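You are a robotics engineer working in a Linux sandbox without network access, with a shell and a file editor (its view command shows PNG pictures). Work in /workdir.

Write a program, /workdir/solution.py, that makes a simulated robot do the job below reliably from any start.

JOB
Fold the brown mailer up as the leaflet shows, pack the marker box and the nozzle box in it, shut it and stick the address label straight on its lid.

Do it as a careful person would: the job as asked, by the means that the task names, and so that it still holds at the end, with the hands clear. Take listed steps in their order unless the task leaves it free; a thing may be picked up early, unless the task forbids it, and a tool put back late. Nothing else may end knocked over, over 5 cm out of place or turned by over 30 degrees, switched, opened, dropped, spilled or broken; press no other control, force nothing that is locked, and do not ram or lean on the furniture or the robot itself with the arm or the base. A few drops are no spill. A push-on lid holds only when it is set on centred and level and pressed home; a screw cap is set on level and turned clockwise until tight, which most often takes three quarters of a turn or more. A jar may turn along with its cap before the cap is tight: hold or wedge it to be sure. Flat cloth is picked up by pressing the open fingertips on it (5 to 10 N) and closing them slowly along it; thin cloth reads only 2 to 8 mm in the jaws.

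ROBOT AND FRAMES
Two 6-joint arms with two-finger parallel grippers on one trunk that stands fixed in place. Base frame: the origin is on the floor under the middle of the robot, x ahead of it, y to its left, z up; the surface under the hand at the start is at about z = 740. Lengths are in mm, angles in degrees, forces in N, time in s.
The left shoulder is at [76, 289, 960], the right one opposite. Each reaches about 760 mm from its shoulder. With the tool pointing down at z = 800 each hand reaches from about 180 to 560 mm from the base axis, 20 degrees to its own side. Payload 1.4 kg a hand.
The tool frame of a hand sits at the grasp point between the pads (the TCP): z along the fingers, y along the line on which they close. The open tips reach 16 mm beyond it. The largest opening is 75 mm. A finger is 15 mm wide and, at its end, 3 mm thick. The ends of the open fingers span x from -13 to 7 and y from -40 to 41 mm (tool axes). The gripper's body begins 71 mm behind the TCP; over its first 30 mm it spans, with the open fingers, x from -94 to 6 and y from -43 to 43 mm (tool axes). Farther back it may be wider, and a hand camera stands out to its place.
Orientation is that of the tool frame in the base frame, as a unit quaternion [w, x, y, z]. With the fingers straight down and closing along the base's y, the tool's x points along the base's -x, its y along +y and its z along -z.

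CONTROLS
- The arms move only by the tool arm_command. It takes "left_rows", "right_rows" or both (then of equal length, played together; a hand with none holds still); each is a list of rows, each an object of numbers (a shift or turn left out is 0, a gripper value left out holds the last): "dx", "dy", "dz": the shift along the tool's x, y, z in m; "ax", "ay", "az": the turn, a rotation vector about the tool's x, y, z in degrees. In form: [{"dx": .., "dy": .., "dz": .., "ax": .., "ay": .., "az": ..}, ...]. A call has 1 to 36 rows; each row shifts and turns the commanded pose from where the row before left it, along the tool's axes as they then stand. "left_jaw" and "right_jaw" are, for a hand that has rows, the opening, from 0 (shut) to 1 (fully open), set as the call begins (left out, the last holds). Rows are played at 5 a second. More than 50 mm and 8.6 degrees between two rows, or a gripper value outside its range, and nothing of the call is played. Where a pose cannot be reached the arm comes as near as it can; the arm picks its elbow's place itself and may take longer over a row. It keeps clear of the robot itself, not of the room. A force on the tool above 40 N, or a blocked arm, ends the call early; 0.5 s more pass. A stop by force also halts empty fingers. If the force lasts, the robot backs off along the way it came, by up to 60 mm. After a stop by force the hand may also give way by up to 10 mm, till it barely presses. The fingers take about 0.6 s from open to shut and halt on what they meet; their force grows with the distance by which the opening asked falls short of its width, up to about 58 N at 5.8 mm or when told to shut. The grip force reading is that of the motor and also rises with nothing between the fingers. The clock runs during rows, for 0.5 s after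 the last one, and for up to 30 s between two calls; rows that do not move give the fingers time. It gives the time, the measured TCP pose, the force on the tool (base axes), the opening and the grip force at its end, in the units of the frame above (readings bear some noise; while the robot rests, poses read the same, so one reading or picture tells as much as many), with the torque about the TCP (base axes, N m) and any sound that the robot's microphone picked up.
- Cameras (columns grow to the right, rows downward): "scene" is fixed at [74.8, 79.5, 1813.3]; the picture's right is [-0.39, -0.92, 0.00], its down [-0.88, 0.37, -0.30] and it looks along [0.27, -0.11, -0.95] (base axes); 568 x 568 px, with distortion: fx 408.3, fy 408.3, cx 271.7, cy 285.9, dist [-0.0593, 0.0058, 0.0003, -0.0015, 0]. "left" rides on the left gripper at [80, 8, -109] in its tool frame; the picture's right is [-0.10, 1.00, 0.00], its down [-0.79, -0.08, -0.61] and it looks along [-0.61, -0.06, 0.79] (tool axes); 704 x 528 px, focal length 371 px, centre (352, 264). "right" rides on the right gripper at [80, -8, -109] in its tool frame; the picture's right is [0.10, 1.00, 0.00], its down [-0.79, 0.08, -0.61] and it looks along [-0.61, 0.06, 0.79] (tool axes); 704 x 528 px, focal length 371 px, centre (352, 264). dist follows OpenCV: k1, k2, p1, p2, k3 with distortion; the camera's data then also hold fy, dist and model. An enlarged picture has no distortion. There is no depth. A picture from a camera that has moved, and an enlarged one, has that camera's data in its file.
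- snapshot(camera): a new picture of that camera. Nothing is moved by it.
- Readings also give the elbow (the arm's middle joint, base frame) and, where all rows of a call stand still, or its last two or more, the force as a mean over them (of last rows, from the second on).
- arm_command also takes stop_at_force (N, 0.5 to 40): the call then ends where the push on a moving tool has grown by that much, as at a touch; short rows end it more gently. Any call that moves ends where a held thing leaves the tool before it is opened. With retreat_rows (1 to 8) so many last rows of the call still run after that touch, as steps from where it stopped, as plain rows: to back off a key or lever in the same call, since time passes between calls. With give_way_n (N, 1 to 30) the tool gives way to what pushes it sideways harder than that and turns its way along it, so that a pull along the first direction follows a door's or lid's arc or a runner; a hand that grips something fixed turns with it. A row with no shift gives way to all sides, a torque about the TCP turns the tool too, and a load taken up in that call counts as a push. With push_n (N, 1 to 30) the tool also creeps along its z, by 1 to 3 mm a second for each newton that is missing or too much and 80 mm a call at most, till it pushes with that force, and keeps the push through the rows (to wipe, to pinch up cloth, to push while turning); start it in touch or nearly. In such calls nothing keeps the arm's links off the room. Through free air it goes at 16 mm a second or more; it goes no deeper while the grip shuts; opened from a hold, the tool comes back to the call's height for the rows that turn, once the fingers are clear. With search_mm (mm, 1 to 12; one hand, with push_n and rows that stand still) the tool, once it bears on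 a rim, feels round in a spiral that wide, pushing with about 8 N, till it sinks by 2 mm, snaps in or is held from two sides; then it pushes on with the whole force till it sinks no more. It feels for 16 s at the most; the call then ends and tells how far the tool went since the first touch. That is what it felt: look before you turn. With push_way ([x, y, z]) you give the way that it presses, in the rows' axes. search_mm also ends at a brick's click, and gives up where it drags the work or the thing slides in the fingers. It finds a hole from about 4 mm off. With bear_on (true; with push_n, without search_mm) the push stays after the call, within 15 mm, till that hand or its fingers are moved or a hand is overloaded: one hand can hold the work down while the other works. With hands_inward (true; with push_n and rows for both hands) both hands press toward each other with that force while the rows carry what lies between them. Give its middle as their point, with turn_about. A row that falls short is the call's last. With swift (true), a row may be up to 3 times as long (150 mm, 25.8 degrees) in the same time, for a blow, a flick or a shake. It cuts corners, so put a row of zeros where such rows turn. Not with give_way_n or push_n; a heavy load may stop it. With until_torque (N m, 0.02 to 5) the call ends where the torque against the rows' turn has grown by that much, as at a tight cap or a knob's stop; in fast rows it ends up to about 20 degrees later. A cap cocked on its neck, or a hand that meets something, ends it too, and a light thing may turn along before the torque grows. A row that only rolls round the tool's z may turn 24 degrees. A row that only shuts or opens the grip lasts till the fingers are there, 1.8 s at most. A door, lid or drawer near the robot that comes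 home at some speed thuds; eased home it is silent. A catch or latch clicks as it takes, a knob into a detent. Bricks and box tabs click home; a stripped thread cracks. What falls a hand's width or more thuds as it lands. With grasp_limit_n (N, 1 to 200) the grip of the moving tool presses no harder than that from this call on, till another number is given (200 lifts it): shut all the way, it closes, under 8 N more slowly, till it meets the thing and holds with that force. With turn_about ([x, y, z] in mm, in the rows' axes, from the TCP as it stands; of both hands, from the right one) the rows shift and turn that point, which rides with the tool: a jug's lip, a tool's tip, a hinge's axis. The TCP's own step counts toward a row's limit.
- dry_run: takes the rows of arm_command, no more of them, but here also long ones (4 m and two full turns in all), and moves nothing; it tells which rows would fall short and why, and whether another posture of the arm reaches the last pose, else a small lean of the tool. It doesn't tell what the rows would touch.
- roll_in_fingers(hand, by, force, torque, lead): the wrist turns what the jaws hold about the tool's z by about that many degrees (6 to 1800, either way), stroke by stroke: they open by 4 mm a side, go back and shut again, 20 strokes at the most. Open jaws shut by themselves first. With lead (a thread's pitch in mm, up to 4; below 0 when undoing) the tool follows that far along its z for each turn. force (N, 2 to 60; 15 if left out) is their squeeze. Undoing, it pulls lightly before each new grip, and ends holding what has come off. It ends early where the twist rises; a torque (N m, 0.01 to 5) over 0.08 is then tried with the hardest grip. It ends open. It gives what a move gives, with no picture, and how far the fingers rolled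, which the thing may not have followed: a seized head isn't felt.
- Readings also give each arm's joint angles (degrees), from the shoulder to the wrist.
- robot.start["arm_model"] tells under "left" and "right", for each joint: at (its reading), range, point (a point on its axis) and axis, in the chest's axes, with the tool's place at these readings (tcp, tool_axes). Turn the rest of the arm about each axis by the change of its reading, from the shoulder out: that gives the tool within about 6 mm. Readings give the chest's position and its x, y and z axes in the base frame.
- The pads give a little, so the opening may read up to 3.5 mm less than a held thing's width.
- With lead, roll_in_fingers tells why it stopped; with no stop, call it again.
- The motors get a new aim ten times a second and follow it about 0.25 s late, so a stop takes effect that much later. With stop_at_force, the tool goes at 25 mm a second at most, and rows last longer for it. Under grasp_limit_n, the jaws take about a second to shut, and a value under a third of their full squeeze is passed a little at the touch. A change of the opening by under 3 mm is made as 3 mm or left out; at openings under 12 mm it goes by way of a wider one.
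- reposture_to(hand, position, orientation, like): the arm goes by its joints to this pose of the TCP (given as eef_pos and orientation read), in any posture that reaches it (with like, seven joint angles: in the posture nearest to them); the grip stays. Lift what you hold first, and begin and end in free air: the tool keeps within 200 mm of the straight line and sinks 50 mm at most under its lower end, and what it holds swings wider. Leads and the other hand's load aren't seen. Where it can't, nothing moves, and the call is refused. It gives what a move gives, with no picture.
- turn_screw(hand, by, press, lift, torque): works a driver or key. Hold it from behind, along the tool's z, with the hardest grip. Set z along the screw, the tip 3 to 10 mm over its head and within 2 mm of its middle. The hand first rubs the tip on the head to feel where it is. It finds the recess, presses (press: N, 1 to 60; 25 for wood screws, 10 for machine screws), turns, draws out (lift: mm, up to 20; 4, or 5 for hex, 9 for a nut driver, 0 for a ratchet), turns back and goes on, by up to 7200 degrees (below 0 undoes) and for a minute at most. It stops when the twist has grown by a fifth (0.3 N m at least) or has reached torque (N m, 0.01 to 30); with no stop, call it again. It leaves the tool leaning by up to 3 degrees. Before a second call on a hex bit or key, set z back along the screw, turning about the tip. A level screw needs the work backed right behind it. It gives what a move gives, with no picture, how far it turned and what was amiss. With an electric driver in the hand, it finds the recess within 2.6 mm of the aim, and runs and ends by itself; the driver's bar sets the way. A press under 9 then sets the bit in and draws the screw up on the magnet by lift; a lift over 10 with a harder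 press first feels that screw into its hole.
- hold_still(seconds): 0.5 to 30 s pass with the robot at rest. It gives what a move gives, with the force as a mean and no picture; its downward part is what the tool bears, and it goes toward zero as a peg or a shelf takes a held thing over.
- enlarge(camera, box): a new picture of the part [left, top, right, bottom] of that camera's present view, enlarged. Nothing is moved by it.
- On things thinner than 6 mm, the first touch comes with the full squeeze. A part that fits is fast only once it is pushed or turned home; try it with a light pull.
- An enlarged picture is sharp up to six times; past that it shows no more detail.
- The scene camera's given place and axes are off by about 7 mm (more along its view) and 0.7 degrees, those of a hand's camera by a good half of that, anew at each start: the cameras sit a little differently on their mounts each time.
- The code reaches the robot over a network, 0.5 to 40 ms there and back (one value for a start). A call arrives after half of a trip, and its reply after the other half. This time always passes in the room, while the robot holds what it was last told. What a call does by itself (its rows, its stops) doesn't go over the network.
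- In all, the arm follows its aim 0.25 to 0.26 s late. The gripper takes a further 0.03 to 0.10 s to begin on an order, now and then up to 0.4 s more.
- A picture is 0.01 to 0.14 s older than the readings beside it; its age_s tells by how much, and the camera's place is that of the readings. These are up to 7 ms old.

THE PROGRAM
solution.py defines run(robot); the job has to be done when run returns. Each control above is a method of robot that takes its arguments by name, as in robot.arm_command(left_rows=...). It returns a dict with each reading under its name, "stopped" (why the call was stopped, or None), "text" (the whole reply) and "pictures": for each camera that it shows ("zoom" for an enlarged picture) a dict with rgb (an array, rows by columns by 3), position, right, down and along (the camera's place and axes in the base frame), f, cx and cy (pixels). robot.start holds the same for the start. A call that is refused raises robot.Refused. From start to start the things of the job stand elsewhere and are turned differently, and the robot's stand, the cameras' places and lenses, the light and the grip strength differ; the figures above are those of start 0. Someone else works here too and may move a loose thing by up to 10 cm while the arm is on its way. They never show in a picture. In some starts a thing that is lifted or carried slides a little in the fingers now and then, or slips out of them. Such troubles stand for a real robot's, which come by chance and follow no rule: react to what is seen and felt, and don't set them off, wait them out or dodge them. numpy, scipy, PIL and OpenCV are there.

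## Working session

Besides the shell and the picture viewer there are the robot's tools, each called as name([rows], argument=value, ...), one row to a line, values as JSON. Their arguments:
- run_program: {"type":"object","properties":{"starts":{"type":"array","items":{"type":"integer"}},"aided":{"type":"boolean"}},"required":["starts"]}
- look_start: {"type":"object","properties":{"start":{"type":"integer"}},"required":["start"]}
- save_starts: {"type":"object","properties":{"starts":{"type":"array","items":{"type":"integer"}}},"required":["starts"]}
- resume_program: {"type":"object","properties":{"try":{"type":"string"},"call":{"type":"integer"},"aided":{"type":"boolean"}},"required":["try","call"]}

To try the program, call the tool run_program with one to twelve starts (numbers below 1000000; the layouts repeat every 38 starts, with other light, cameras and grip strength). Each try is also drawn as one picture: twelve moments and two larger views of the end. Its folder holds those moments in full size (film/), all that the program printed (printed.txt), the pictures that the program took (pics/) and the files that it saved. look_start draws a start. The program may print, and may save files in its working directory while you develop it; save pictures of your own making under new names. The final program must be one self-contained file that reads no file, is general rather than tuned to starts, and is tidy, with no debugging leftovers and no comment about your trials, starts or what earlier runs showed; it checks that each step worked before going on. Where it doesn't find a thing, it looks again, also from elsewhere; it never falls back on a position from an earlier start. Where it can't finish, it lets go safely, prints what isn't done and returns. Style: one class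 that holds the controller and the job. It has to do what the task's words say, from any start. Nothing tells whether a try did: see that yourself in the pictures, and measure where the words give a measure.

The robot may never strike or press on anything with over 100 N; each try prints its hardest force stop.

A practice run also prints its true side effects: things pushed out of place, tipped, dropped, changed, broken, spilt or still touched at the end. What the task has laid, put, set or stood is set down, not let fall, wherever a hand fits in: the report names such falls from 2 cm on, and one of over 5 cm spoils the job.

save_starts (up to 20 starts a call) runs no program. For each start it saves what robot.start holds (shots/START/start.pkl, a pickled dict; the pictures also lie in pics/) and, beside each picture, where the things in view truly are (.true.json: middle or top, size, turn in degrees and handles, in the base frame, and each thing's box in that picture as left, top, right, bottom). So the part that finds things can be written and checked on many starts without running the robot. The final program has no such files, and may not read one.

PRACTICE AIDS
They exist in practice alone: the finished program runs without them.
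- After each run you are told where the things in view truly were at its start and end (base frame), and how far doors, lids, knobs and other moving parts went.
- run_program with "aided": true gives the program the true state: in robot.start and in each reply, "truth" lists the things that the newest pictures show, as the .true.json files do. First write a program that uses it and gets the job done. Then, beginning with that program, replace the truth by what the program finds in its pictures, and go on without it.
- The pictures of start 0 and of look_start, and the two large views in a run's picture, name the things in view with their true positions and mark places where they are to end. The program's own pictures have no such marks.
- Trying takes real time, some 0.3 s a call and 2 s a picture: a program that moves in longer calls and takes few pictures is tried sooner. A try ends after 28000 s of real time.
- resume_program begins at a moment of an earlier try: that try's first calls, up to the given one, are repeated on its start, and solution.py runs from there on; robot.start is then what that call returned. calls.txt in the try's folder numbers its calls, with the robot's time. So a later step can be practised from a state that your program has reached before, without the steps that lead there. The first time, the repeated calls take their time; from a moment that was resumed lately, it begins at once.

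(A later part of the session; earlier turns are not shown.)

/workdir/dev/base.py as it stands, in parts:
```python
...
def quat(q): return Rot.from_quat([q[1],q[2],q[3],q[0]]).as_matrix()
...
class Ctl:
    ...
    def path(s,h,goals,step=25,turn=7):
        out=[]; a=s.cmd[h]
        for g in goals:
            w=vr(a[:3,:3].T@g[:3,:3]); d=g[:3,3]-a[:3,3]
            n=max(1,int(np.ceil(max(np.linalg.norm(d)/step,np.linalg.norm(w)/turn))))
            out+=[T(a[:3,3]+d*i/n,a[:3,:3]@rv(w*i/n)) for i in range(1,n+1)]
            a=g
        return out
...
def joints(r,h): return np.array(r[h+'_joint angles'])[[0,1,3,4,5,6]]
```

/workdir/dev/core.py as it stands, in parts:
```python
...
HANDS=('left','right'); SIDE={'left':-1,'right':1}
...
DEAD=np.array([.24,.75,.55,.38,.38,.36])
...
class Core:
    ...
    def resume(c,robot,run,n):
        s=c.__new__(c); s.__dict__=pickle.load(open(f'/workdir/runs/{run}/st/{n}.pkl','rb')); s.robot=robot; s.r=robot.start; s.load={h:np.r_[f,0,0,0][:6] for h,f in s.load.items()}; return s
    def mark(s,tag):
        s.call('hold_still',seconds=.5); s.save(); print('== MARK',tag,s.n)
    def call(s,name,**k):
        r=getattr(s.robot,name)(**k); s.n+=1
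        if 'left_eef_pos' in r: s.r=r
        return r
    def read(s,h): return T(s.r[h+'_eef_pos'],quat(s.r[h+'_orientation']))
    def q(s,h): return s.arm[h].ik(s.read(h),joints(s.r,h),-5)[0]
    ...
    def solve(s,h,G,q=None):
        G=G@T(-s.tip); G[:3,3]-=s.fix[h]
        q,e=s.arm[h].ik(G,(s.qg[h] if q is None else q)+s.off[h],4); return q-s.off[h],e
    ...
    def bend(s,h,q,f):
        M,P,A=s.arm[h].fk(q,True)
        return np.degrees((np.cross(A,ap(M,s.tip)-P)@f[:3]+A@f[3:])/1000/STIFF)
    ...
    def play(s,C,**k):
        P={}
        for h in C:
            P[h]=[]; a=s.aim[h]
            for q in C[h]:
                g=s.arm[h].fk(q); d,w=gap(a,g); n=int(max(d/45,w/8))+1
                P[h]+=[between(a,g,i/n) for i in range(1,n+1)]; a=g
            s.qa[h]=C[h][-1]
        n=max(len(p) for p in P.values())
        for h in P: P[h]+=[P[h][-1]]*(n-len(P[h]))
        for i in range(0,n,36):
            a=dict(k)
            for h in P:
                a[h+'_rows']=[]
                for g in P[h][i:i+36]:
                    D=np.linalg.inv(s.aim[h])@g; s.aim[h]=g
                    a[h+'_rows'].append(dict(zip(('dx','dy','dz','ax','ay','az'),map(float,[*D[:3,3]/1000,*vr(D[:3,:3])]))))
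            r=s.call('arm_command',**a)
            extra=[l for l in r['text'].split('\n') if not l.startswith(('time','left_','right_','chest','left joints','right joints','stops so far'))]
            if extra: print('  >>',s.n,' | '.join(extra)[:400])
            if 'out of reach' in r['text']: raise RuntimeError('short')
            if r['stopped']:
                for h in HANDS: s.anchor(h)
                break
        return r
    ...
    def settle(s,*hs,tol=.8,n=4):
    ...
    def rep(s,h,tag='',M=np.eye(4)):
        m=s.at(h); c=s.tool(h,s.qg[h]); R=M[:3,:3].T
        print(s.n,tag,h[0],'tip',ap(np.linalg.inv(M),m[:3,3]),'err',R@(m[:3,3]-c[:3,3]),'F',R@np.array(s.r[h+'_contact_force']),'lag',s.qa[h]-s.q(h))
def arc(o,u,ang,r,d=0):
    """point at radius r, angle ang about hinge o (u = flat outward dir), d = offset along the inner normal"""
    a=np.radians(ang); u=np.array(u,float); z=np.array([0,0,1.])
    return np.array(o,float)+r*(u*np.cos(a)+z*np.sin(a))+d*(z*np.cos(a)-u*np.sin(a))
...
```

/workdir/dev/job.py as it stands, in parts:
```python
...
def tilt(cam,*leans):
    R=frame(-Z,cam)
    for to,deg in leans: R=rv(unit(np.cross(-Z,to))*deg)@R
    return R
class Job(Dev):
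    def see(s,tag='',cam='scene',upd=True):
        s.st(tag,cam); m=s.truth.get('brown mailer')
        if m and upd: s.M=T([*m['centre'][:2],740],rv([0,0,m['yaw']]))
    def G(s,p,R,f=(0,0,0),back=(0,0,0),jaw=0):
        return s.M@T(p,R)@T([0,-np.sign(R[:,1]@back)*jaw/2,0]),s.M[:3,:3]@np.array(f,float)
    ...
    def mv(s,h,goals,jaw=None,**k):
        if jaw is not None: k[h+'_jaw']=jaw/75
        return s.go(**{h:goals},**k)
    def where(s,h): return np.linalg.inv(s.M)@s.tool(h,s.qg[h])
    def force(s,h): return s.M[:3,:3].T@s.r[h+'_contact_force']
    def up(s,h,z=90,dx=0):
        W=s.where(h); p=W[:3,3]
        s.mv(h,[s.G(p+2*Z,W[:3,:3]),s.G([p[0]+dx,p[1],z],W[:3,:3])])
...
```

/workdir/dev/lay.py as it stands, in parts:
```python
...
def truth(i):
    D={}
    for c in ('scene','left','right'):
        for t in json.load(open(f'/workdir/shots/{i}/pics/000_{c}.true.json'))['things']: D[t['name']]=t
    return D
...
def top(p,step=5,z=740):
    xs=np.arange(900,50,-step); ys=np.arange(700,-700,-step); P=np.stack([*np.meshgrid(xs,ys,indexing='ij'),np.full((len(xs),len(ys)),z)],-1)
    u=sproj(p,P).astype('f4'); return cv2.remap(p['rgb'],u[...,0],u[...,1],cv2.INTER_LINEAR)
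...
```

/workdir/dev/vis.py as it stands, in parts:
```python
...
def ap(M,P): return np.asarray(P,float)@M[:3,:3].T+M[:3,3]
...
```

View /tmp/m.png

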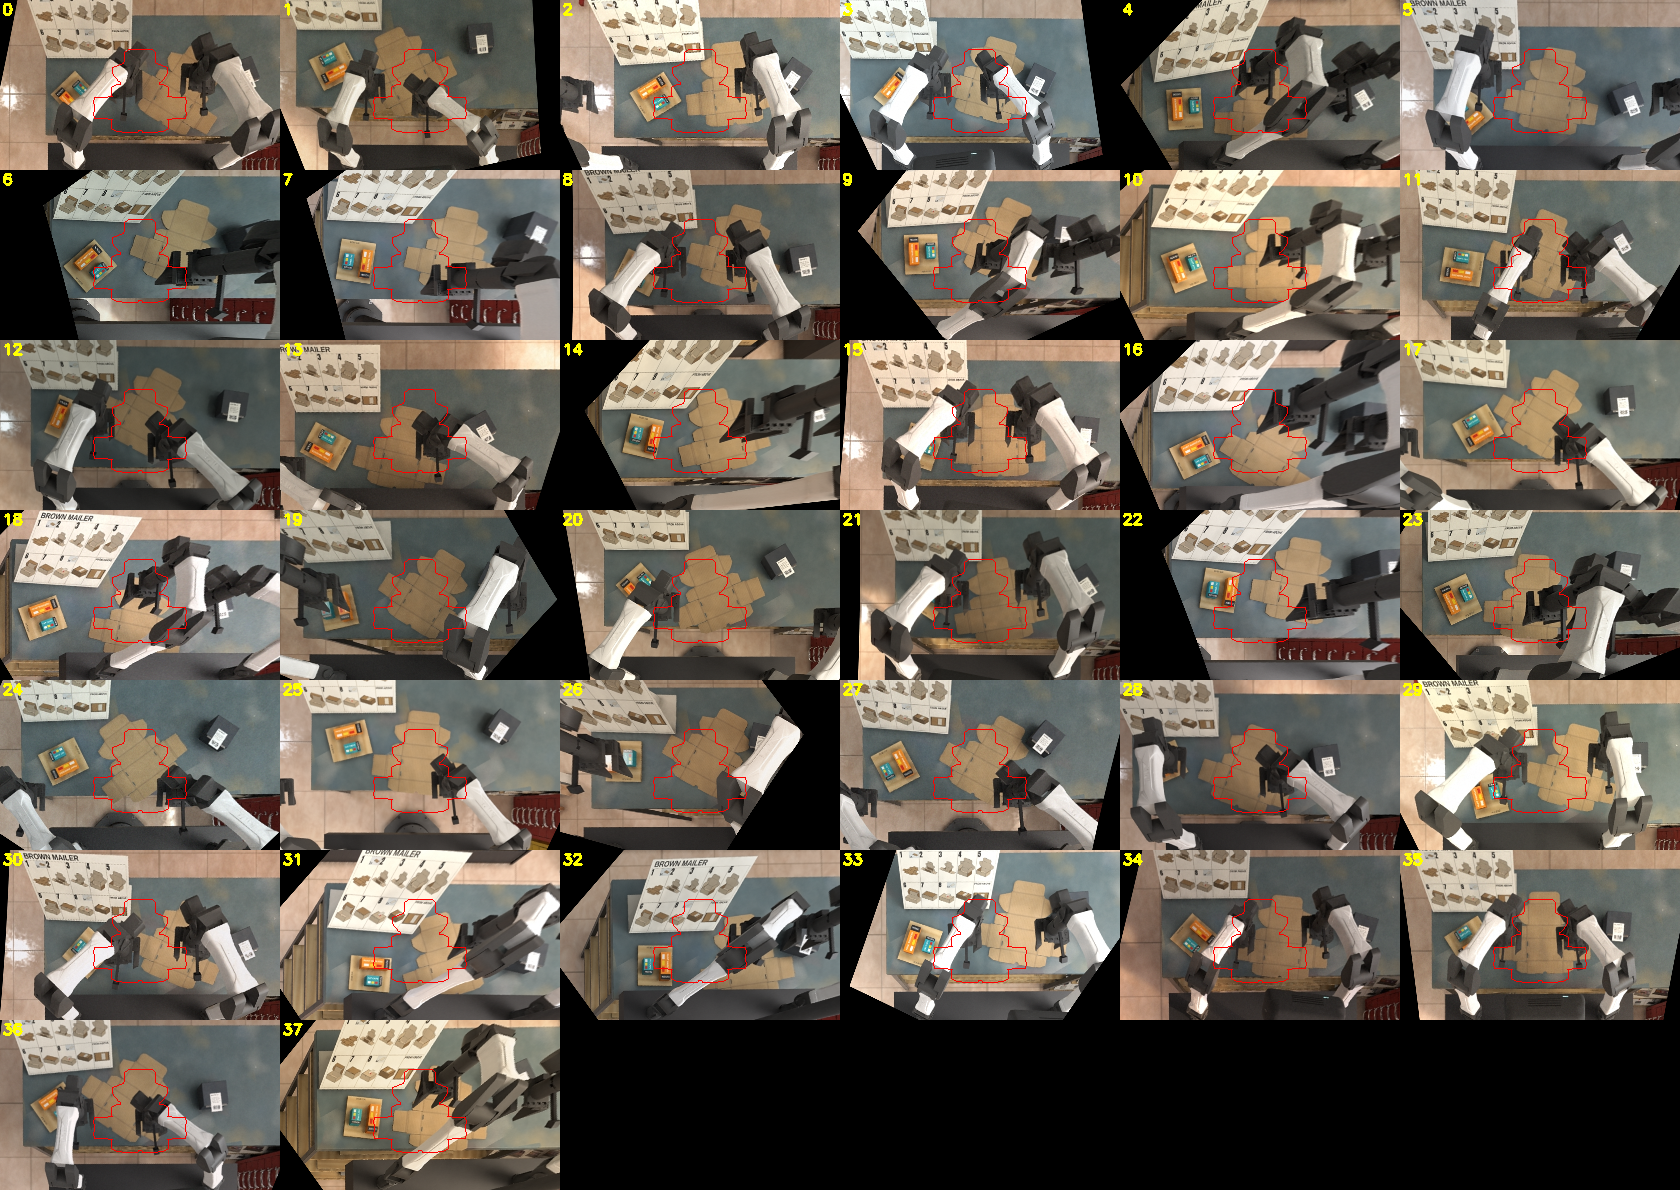

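```bash
cd /workdir
cat >> dev/job.py <<'E'
def shape(arm,q,jaw):
    M,P,A=arm.fk(q,True); M=M@T([0,0,16]); w=max(33,jaw/2+17)
    L=[(x,y,-92,16) for x in(-78,-44,-10) for y in(-w,0,w)]+[(-44,0,-130,33),(-44,0,-170,35),(85,0,-133,24),(45,0,-115,14)]
    L+=[(x,g*(jaw/2+t),z,t+2) for g in(-1,1) for x,z,t in((-2,-10,3),(-3,-32,5),(-26,-34,5),(-6,-58,9),(-45,-58,9),(-70,-70,12))]
    L=np.array(L,float); a=A[4]*np.sign(A[4]@(P[4]-P[5]))
    C=[P[4]+12*a,P[4]+40*a]+[P[3]+(P[2]-P[3])*t for t in(0,.25,.5,.75,1)]
    return np.r_[ap(M,L[:,:3]),C],np.r_[L[:,3],36,36,45,40,40,45,50]
def apart(a,b): return (np.linalg.norm(a[0][:,None]-b[0],axis=2)-a[1][:,None]-b[1]).min()
def boxgap(a,B,half):
    return (np.linalg.norm(np.maximum(abs(ap(np.linalg.inv(B),a[0]))-half,0),axis=1)-a[1]).min()
PLAT=(T([0,0,875]),np.array([160,440,19]))
E
cat > /tmp/k.py <<'E'
import sys; sys.path.insert(0,'/workdir/dev')
from job import *
s=Job.__new__(Job); s.__dict__=pickle.load(open('/workdir/runs/024_start35/st/25.pkl','rb'))
for tl in (0,10,20,26):
  qr,e=s.solve('right',s.M@T([70,-85,12],tilt(X,(-Y,tl))))
  a=shape(s.arm['right'],qr+s.off['right'],72); b=shape(s.arm['left'],s.qg['left']+s.off['left'],75); print(tl,apart(a,b),boxgap(a,*PLAT))
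E
python /tmp/k.py
```

```text
0 12.627820128450722 68.88162376848919
10 9.128774195638165 85.05975974578195
20 -2.4802041013437304 102.95084740310432
26 -12.750154155672085 112.1348957767111
```

```bash
cd /workdir; python - <<'E'
s=open('dev/job.py').read()
s=s.replace("def shape(","""    def park(s,h,p=(190,-20,170)):
        g=SIDE[h]; W=s.where(h)
        if W[2,3]<p[2]-30: s.up(h,p[2]-30)
        s.mv(h,[s.G([g*p[0],p[1],p[2]],tilt(g*X-Y,(Y,10)))],step=35,turn=8)
    def fly(s,h,G,jaw=None,z=110):
        W=s.where(h); B=np.linalg.inv(s.M)@G[0]; z=max(z,B[2,3]); A=W.copy(); A[2,3]=max(z,W[2,3]); C=B.copy(); C[2,3]=z
        s.mv(h,[s.M@A,s.M@C],jaw=None,step=35,turn=8); s.mv(h,[G],jaw=jaw)
    def crack(s,h,o,u,L,cam,top=35,side=0,N=24,P=12):
        o=np.array([*o,1.4]); a0=71.5-L
        def Q(a,n=0,f=0,dz=-1,out=0):
            B=arc(o,u,a,L+out,-1.4); I=o-u*(a0+out/6)+1.4*Z; d=B-I
            R=tilt(cam,(-cam,side),(u,np.degrees(np.arctan2(d[2],d@u))))
            return s.W((B+I)/2+(dz+6*np.sin(np.radians(side)))*Z,R,[(I,-n*Z),(B,arc([0,0,0],u,a,0,f))])
        s.fly(h,Q(0,dz=25,out=3),75); s.mv(h,[Q(0,dz=5,out=3)],step=5); s.settle(h)
        s.mv(h,[Q(0,out=3),Q(0,3,-1,out=3),Q(0,N,-2,out=3)],step=8)
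        s.mv(h,[Q(0,N,-2)],jaw=0,grasp_limit_n=P,hold=7); w0=s.r[h+'_width']; k=(L/65 if L<60 else 1)*.7
        s.mv(h,[Q(a,N,f*k) for a,f in ((0,0),(2,1),(4,1.5),(7,2.5),(10,3.5),(14,4.5),(18,5),(24,4.5),(top,4))],step=4,turn=1.2)
        s.call('hold_still',seconds=5); print('crack w',w0,s.r[h+'_width'],s.force(h)); s.see('top',upd=False)
        s.mv(h,[Q(top*.6,N,1),Q(top*.35,N)],turn=3); s.mv(h,[Q(top*.35,N)],jaw=75,grasp_limit_n=200,hold=2)
        s.mv(h,[Q(top*.35,out=5,dz=2),Q(top*.35,out=12,dz=30)]); s.see('cracked')
    def fold(s,h,o,u,L,cam,rest=12,side=0,jaw=35):
        o=np.array([*o,1.4]); O=np.zeros(3)
        Q=lambda p,f=O,d=20:s.G(p,tilt(cam,(-cam,side),(-u,d)),f,u,jaw)
        e=arc(o,u,rest,L); p=e*[1,1,0]+(2.5+6*np.sin(np.radians(side)))*Z; p-=u*(e-p)[2]*.36; d=p-e
        s.fly(h,Q(p+u*12+30*Z),jaw); s.mv(h,[Q(p+u*9)],step=8); s.settle(h)
        s.mv(h,[Q(p),Q(p,-3*u)]+[Q(arc(o,u,a,L)+d,arc(O,u,a,-2.5,2)) for a in (rest+4,rest+12,35,45,55)],step=5)
        s.mv(h,[Q(arc(o,u,a,r*L,-2),arc(O,u,a,0,2.5)) for a,r in ((70,.8),(85,.7),(100,.7),(120,.7),(135,.7),(145,.7))],step=6)
        s.call('hold_still',seconds=8); s.see('top',upd=False)
        s.mv(h,[Q(arc(o,u,a,r*L,-2)) for a,r in ((125,.7),(100,.7),(75,.8),(65,.9))]+[Q(o+u*25+Z*(L+25))],step=10); s.see('folded')
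    def poke(s,h,z=35):
        g=SIDE[h]; R=tilt(g*X,(-g*X,35)); o=np.array([g*90,-60.5,z])
        def Q(e,r,off):
            e=np.radians(e); return s.G(o+r*np.array([g*np.cos(e),np.sin(e),0])-off*np.array([-g*np.sin(e),np.cos(e),0]),R)
        s.fly(h,Q(0,44,22),0)
        for e,r,off in ((0,44,5),(30,44,7),(60,42,12),(90,38,12),(120,36,10),(140,36,6),(160,36,4)):
            s.mv(h,[Q(e,r,off)],step=6); s.see(str(e),upd=False)
        s.call('hold_still',seconds=8)
        s.mv(h,[Q(130,36,10),Q(90,38,20),Q(70,40,25)],step=10); s.up(h,110); s.see('poked')
def shape(""",1)
open('dev/job.py','w').write(s)
E
cat > solution.py <<'E'
import sys; sys.path.insert(0,'/workdir/dev')
from job import *
def run(robot):
    s=Job.resume(robot,'024_start35',25)
    s.park('left'); s.see()
    s.crack('right',(50,-56.4),-Y,64.8,X)
    s.crack('right',(89.9,84),X,52.1,-Y,side=12); s.park('right')
    s.crack('left',(-89.9,84),-X,52.1,-Y,side=15)
    s.mark('cracked')
E
cat > dev/stub.py <<'E'
import sys,runpy; sys.path.insert(0,'/workdir/dev')
import job
from job import *
class Stub:
    class Refused(Exception): pass
    def __init__(s,k):
        s.start=pickle.load(open(f'/workdir/shots/{k}/start.pkl','rb')); s.r=dict(s.start); s.job=None; s.low={}
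        s.A={h:Arm(s.r['arm_model'][h]) for h in HANDS}; s.P={h:T(s.r[h+'_eef_pos'],quat(s.r[h+'_orientation'])) for h in s.A}; s.q={h:joints(s.r,h) for h in s.A}
    def sync(s,j):
        s.job=j
        for h in HANDS: s.P[h]=j.aim[h]; s.q[h]=j.qg[h]
        s.arm_command()
    def arm_command(s,**k):
        s.r=dict(s.r)
        for h in s.A:
            if h+'_jaw' in k: s.r[h+'_width']=75*k[h+'_jaw']
        for i in range(max(len(k.get(h+'_rows',[])) for h in HANDS)):
            for h in s.A:
                if h+'_rows' in k:
                    w=k[h+'_rows'][i]; s.P[h]=s.P[h]@T([w['dx']*1e3,w['dy']*1e3,w['dz']*1e3],rv([w['ax'],w['ay'],w['az']])); q,e=s.A[h].ik(s.P[h],s.q[h]); s.q[h]=np.clip(s.q[h],q-DEAD,q+DEAD)
            if s.job:
                j=s.job; S={h:shape(s.A[h],s.q[h]+j.off[h]-j.bend(h,s.q[h],j.load[h]),s.r[h+'_width']) for h in HANDS}
                for n,v in (('arms',apart(*S.values())),('plat',min(boxgap(S[h],*PLAT) for h in HANDS)),('table',min((S[h][0][:,2]-S[h][1]-740)[:13].min() for h in HANDS))): s.low[n]=min(s.low.get(n,999),round(v))
        for h in s.A:
            F=s.A[h].fk(s.q[h]); s.r[h+'_eef_pos']=F[:3,3]; s.r[h+'_orientation']=np.roll(Rot.from_matrix(F[:3,:3]).as_quat(),1); s.r[h+'_joint angles']=np.insert(s.q[h],2,0)
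        s.r['text']='time'; return s.r
    def hold_still(s,**k): return s.r
    def snapshot(s,camera): return dict(pictures={camera:s.start['pictures'][camera]},truth=[])
    def enlarge(s,camera,box): return dict(pictures={'zoom':s.start['pictures'][camera]},truth=[])
if __name__=='__main__':
    os.makedirs('/tmp/stub',exist_ok=True); os.chdir('/tmp/stub'); r=Stub(int(sys.argv[1])); old=Job.resume.__func__
    def res(c,robot,run,n):
        j=old(c,robot,run,n); robot.sync(j); j.r=robot.r; return j
    def st(j,tag='',cam=''):
        j.truth={}; r.job=j
        if r.low and min(r.low.values())<25: print(j.n,tag,r.low)
        r.low={}
    Job.resume=classmethod(res); Job.st=st; Job.rep=lambda *a,**k:None
    runpy.run_path('/workdir/solution.py')['run'](r); print('end',r.low)
E
python dev/stub.py 35 2>&1 | tail -12
```

```text
crack w 0.0 0.0 [ 0.4 -0.6  0.3]
34 top {'arms': -13, 'plat': 43, 'table': 57}
37 cracked {'arms': 16, 'plat': 71, 'table': 34}
crack w 0.0 0.0 [ 0.4 -0.6  0.3]
44 top {'arms': -1, 'plat': 78, 'table': 52}
47 cracked {'arms': 111, 'plat': 143, 'table': 18}
crack w 0.0 0.0 [-0.2 -0.3  1.2]
59 cracked {'arms': 100, 'plat': 130, 'table': 9}
== MARK cracked 60
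end {}
```

```bash
cd /workdir; python - <<'E'
s=open('dev/job.py').read()
a=s.index("    def park"); b=s.index("    def fly")
s=s[:a]+"""    def park(s,h):
        g=SIDE[h]
        if s.where(h)[2,3]<120: s.up(h,120)
        s.mv(h,[T([330,-g*370,890],tilt([-1,-g*.7,0]))],step=35,turn=8)
"""+s[b:]
open('dev/job.py','w').write(s)
E
python dev/stub.py 35 2>&1 | grep -v 'crack w' | tail
```

```text
47 cracked {'arms': 300, 'plat': 136, 'table': 18}
59 cracked {'arms': 244, 'plat': 130, 'table': 9}
== MARK cracked 60
end {}
```

resume_program(try="024_start35", call=25, aided=true)

```text
start 35: the program ran to its end; ended at 147 s after 53 calls; force stops 1, the hardest at 40 N; side effects: none; picture: runs/028_start35/film.png
truly, at the start (base frame, mm): brown mailer middle [408.0, -31.0, 741.0], turned -90.0 degrees; marker box middle [412.0, 330.0, 758.0], turned 32.0 degrees; brown mailer inside top [412.0, -31.0, 743.0], turned -90.0 degrees; nozzle box middle [483.0, 375.0, 758.0], turned 32.0 degrees; address label middle [463.0, -379.0, 815.0], turned -95.0 degrees; brown mailer right front ear middle [321.0, -147.0, 741.0], turned to -0.0 degrees (shut 90.0, open 0.0); brown mailer front wall middle [319.0, -32.0, 741.0], turned to 0.0 degrees (shut 90.0, open 0.0); brown mailer right outer wall middle [408.0, -157.0, 741.0], turned to -0.0 degrees (shut 90.0, open 0.0); brown mailer right wall top middle [409.0, -193.0, 741.0], turned to 0.0 degrees (shut 90.0, open 0.0); brown mailer right inner wall middle [409.0, -228.0, 741.0], turned to 0.0 degrees (shut 90.0, open 0.0); brown mailer left front ear middle [320.0, 83.0, 741.0], turned to -0.0 degrees (shut 90.0, open 0.0); brown mailer left wall top middle [407.0, 131.0, 741.0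], turned to 0.0 degrees (shut 90.0, open 0.0); brown mailer left inner wall middle [407.0, 166.0, 741.0], turned to 0.0 degrees (shut 90.0, open 0.0); brown mailer left outer wall middle [407.0, 95.0, 741.0], turned to -0.0 degrees (shut 90.0, open 0.0); brown mailer right back ear middle [496.0, -146.0, 741.0], turned to 0.0 degrees (shut 90.0, open 0.0); brown mailer back wall middle [497.0, -31.0, 741.0], turned to -0.0 degrees (shut 90.0, open 0.0)
truly, at the end (base frame, mm): brown mailer middle [382.0, -27.0, 742.0], turned -90.0 degrees; marker box middle [412.0, 330.0, 758.0], turned 32.0 degrees; brown mailer inside top [386.0, -27.0, 743.0], turned -90.0 degrees; nozzle box middle [483.0, 375.0, 758.0], turned 32.0 degrees; address label middle [463.0, -379.0, 815.0], turned -95.0 degrees; brown mailer left back ear middle [470.0, 87.0, 744.0], turned to 6.4 degrees (shut 90.0, open 0.0); brown mailer left outer wall middle [382.0, 99.0, 742.0], turned to 0.2 degrees (shut 90.0, open 0.0); brown mailer left lid wing middle [559.0, 78.0, 742.0], turned to 0.2 degrees (shut 90.0, open 0.0); brown mailer left wall top middle [383.0, 135.0, 742.0], turned to -0.0 degrees (shut 90.0, open 0.0); brown mailer back wall middle [471.0, -27.0, 741.0], turned to 0.0 degrees (shut 90.0, open 0.0); brown mailer left inner wall middle [383.0, 170.0, 742.0], turned to -0.0 degrees (shut 90.0, open 0.0); brown mailer lid middle [559.0, -28.0, 742.0], turned to 0.1 degrees (shut 90.0, open 0.0); brown mailer left front ear middle [295.0, 88.0, 742.0], turned to 0.0 degrees (shut 90.0, open 0.0); brown mailer front wall middle [294.0, -27.0, 742.0], turned to 0.2 degrees (shut 90.0, open 0.0); brown mailer tuck flap middle [642.0, -28.0, 742.0], turned to -0.0 degrees (shut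 90.0, open 0.0); label feeder middle [504.0, -382.0, 777.0], turned -95.0 degrees
truly, parts that move: brown mailer right front ear turns from 90 (shut) to 0 (open) degrees: -0 at the start, -0 to -0 on the way, 0 at the end; brown mailer front wall turns from 90 (shut) to 0 (open) degrees: 0 at the start, 0 to 0.3 on the way, 0.2 at the end; brown mailer right outer wall turns from 90 (shut) to 0 (open) degrees: -0 at the start, -0 to 0.2 on the way, 0.1 at the end; brown mailer right wall top turns from 90 (shut) to 0 (open) degrees: 0 at the start, 0 to 0 on the way, -0 at the end; brown mailer right inner wall turns from 90 (shut) to 0 (open) degrees: 0 at the start, 0 to 0 on the way, -0 at the end; brown mailer left front ear turns from 90 (shut) to 0 (open) degrees: -0 at the start, -0 to -0 on the way, 0 at the end; brown mailer left wall top turns from 90 (shut) to 0 (open) degrees: 0 at the start, 0 to 0 on the way, -0 at the end; brown mailer left inner wall turns from 90 (shut) to 0 (open) degrees: 0 at the start, 0 to 0 on the way, -0 at the end
28   | M (array([0., 0., 1.]), -90.0, 0)
  >> 35 stopped in row 1 (right hand): the force on the tool passed its limit at 40 N (the readings are from after the stop); the commanded pose is now the measured one
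crack w 72.0 70.8 [ 1.9 -2.2 22.8]
39 top  | M (array([0., 0., 1.]), -90.0, 0)
43 cracked  | M (array([0., 0., 2.]), -90.0, 0)
crack w 73.2 60.4 [ 2.  -1.1 22.9]
55 top rbe=32 | M (array([0., 0., 2.]), -90.0, 0)
59 cracked rbe=12 | M (array([-1.,  0.,  2.]), -90.0, 0)
crack w 71.2 47.5 [-1.6  0.1 18.9]
73 top lbe=27 | M (array([ 2., -1.,  2.]), -90.0, 0)
77 cracked lbe=6 | M (array([ 2., -1.,  2.]), -90.0, 0)
== MARK cracked 78
```

```bash
cd /workdir; sed -n '30,40p' runs/028_start35/calls.txt; python - <<'E'
s=open('dev/core.py').read()
s=s.replace("            if 'out of reach' in","            if getattr(s,'verbose',0): [s.rep(h,'w%.1f'%s.r[h+'_width'],s.M) for h in P]\n            if 'out of reach' in")
open('dev/core.py','w').write(s)
E
cat > solution.py <<'E'
import sys; sys.path.insert(0,'/workdir/dev')
from job import *
def run(robot):
    s=Job.resume(robot,'024_start35',25)
    s.park('left'); s.see(); s.verbose=1
    s.crack('right',(50,-56.4),-Y,64.8,X,N=24,P=10); s.verbose=0
    s.crack('right',(89.9,84),X,52.1,-Y,side=12,N=20,P=6); s.park('right')
    s.crack('left',(-89.9,84),-X,52.1,-Y,side=15,N=20,P=8)
    s.mark('cracked')
E
```

```text
30 42.3 s arm_command
31 43.7 s arm_command
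32 44.4 s arm_command
33 45.1 s arm_command
34 49.5 s arm_command
35 50.2 s arm_command
36 58.1 s arm_command
37 64.2 s arm_command
38 69.8 s hold_still
39 69.8 s enlarge
40 72.1 s arm_command
```

resume_program(try="024_start35", call=25, aided=true)

```text
start 35: the program ran to its end; ended at 149 s after 54 calls; force stops 1, the hardest at 40 N; side effects: none; picture: runs/029_start35/film.png
truly, at the start (base frame, mm): brown mailer middle [408.0, -31.0, 741.0], turned -90.0 degrees; marker box middle [412.0, 330.0, 758.0], turned 32.0 degrees; brown mailer inside top [412.0, -31.0, 743.0], turned -90.0 degrees; nozzle box middle [483.0, 375.0, 758.0], turned 32.0 degrees; address label middle [463.0, -379.0, 815.0], turned -95.0 degrees; brown mailer right front ear middle [321.0, -147.0, 741.0], turned to -0.0 degrees (shut 90.0, open 0.0); brown mailer front wall middle [319.0, -32.0, 741.0], turned to 0.0 degrees (shut 90.0, open 0.0); brown mailer right outer wall middle [408.0, -157.0, 741.0], turned to -0.0 degrees (shut 90.0, open 0.0); brown mailer right wall top middle [409.0, -193.0, 741.0], turned to 0.0 degrees (shut 90.0, open 0.0); brown mailer right inner wall middle [409.0, -228.0, 741.0], turned to 0.0 degrees (shut 90.0, open 0.0); brown mailer left front ear middle [320.0, 83.0, 741.0], turned to -0.0 degrees (shut 90.0, open 0.0); brown mailer left wall top middle [407.0, 131.0, 741.0], turned to 0.0 degrees (shut 90.0, open 0.0); brown mailer left inner wall middle [407.0, 166.0, 741.0], turned to 0.0 degrees (shut 90.0, open 0.0); brown mailer left outer wall middle [407.0, 95.0, 741.0], turned to -0.0 degrees (shut 90.0, open 0.0); brown mailer right back ear middle [496.0, -146.0, 741.0], turned to 0.0 degrees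 (shut 90.0, open 0.0); brown mailer back wall middle [497.0, -31.0, 741.0], turned to -0.0 degrees (shut 90.0, open 0.0)
truly, at the end (base frame, mm): brown mailer middle [383.0, -26.0, 742.0], turned -90.0 degrees; marker box middle [412.0, 330.0, 758.0], turned 32.0 degrees; brown mailer inside top [387.0, -26.0, 743.0], turned -90.0 degrees; nozzle box middle [483.0, 375.0, 758.0], turned 32.0 degrees; address label middle [463.0, -379.0, 815.0], turned -95.0 degrees; brown mailer left back ear middle [470.0, 89.0, 744.0], turned to 6.2 degrees (shut 90.0, open 0.0); brown mailer left outer wall middle [383.0, 100.0, 742.0], turned to 0.0 degrees (shut 90.0, open 0.0); brown mailer left lid wing middle [559.0, 81.0, 742.0], turned to 0.2 degrees (shut 90.0, open 0.0); brown mailer left wall top middle [382.0, 135.0, 742.0], turned to -0.0 degrees (shut 90.0, open 0.0); brown mailer back wall middle [473.0, -26.0, 741.0], turned to -0.0 degrees (shut 90.0, open 0.0); brown mailer left inner wall middle [382.0, 171.0, 742.0], turned to -0.0 degrees (shut 90.0, open 0.0); brown mailer lid middle [560.0, -25.0, 742.0], turned to 0.0 degrees (shut 90.0, open 0.0); brown mailer left front ear middle [295.0, 88.0, 742.0], turned to 0.0 degrees (shut 90.0, open 0.0); brown mailer front wall middle [295.0, -27.0, 742.0], turned to 0.1 degrees (shut 90.0, open 0.0); brown mailer tuck flap middle [644.0, -25.0, 742.0], turned to -0.0 degrees (shut 90.0, open 0.0); label feeder middle [504.0, -382.0, 777.0], turned -95.0 degrees
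truly, parts that move: brown mailer right front ear turns from 90 (shut) to 0 (open) degrees: -0 at the start, -0 to -0 on the way, 0 at the end; brown mailer front wall turns from 90 (shut) to 0 (open) degrees: 0 at the start, 0 to 0.2 on the way, 0.1 at the end; brown mailer right outer wall turns from 90 (shut) to 0 (open) degrees: -0 at the start, -0 to 0.1 on the way, 0.1 at the end; brown mailer right wall top turns from 90 (shut) to 0 (open) degrees: 0 at the start, 0 to 0 on the way, -0 at the end; brown mailer right inner wall turns from 90 (shut) to 0 (open) degrees: 0 at the start, 0 to 0 on the way, -0 at the end; brown mailer left front ear turns from 90 (shut) to 0 (open) degrees: -0 at the start, -0 to -0 on the way, 0 at the end; brown mailer left wall top turns from 90 (shut) to 0 (open) degrees: 0 at the start, 0 to 0 on the way, -0 at the end; brown mailer left inner wall turns from 90 (shut) to 0 (open) degrees: 0 at the start, 0 to 0 on the way, -0 at the end
28   | M (array([0., 0., 1.]), -90.0, 0)
29 w75.0 r tip [ 51.  -88.8 109.6] err [ 1.  -2.1 -0.4] F [ 1.8 -2.3 -0.4] lag [ 0.2  1.  -1.   0.4  0.5  0.3]
30 w75.0 r tip [ 50.7 -89.   25.3] err [ 0.7 -2.3 -1.1] F [-1.1  0.7  0.1] lag [-0.   0.7  0.3 -0.4  0.3 -0.1]
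31 w75.0 r tip [ 50.9 -89.4   5.7] err [ 0.9 -2.7 -0.7] F [-0.3 -0.1  0.6] lag [-0.   0.7  0.4 -0.6  0.3 -0.1]
32 w75.0 r tip [ 50.6 -87.9   6.3] err [ 0.6 -1.2 -0.1] F [ 0.7 -0.7 -0.5] lag [-0.3 -0.6 -0.6 -0.6 -0.4 -0.4]
33 w75.0 r tip [ 46.9 -84.4   6.9] err [-3.2  2.3  0.4] F [ 1.3 -0.6  0.1] lag [-0.3 -0.5 -0.5 -0.  -0.2 -0.2]
34 w75.0 r tip [ 50.  -87.1   7. ] err [-0.1 -0.4  0.6] F [-1.1  0.9  0.2] lag [0.1 0.8 0.3 0.3 0.3 0.2]
35 w75.0 r tip [ 51.8 -94.   -3.9] err [ 1.7 -7.2 -4.4] F [ 0.8  1.3 25. ] lag [-0.1  6.4  3.1 -0.9 -8.5  0.4]
  >> 36 stopped in row 2 (right hand): the force on the tool passed its limit at 40 N (the readings are from after the stop); the commanded pose is now the measured one
36 w70.1 r tip [ 53.2 -87.   -0.2] err [ 3.1 -1.5 -0.6] F [0.3 0.1 1.1] lag [-0.3  6.6  2.9 -1.6 -9.2 -0. ]
37 w70.1 r tip [ 52.3 -89.7  -1.1] err [  2.3  -9.7 -20.2] F [-0.  -0.9 23.2] lag [ -9.7  24.2 -31.8  23.4 -16.6 -16.6]
38 w71.1 r tip [ 53.2 -82.9  15.5] err [ 3.1 -2.9 -3.6] F [ 1.9 -2.1 21.2] lag [ -0.5   5.3   0.6 -13.2   0.1  -3.3]
crack w 70.1 71.1 [ 1.7 -1.9 22.7]
40 top  | M (array([1., 1., 1.]), -90.0, 0)
41 w71.9 r tip [ 50.9 -90.4   4.5] err [ 0.9 -5.5 -2.8] F [-0.6  1.4 22.5] lag [ 0.5  5.   2.4 -4.4 -3.3 -0.3]
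42 w74.6 r tip [ 50.9 -91.6   5. ] err [ 0.9 -6.7 -2.3] F [-0.6  0.4 23.8] lag [ 0.3  5.1  2.4 -4.5 -3.4 -0.5]
43 w74.9 r tip [ 48.5 -93.2  37. ] err [-1.5 -3.5 -2.5] F [-1.6  1.3 -1.5] lag [ 0.1 -0.7 -1.2  1.1  0.7  0. ]
44 cracked  | M (array([1., 1., 2.]), -90.0, 0)
crack w 68.9 0.0 [-1.6  0.2 16.3]
56 top rbe=10 | M (array([3., 0., 2.]), -90.0, 0)
60 cracked rbe=8 | M (array([0., 0., 1.]), -90.0, 0)
crack w 66.2 0.0 [ 2.5  0.8 12.6]
74 top lbe=7 rbe=8 | M (array([-5., -1.,  2.]), -89.0, 0)
78 cracked lbe=6 | M (array([-1., -1.,  2.]), -90.0, 0)
== MARK cracked 79
```

```bash
cd /workdir; ls; ls dev runs
```

```text
dev
pics
runs
shots
solution.py
start0
summ.py
dev:
__pycache__
base.py
core.py
geom.py
job.py
lay.py
mont.py
rect0.py
stub.py
vis.py

runs:
003_start1
004_start5
005_start35
005_start5
006_start5
007_start5
008_start6
009_start5
010_start5
011_start35
012_start35
013_start35
014_start35
015_start35
016_start35
017_start35
018_start35
019_start35
020_start35
021_start35
022_start35
023_start35
024_start35
025_start35
026_start35
027_start35
028_start35
029_start35
```

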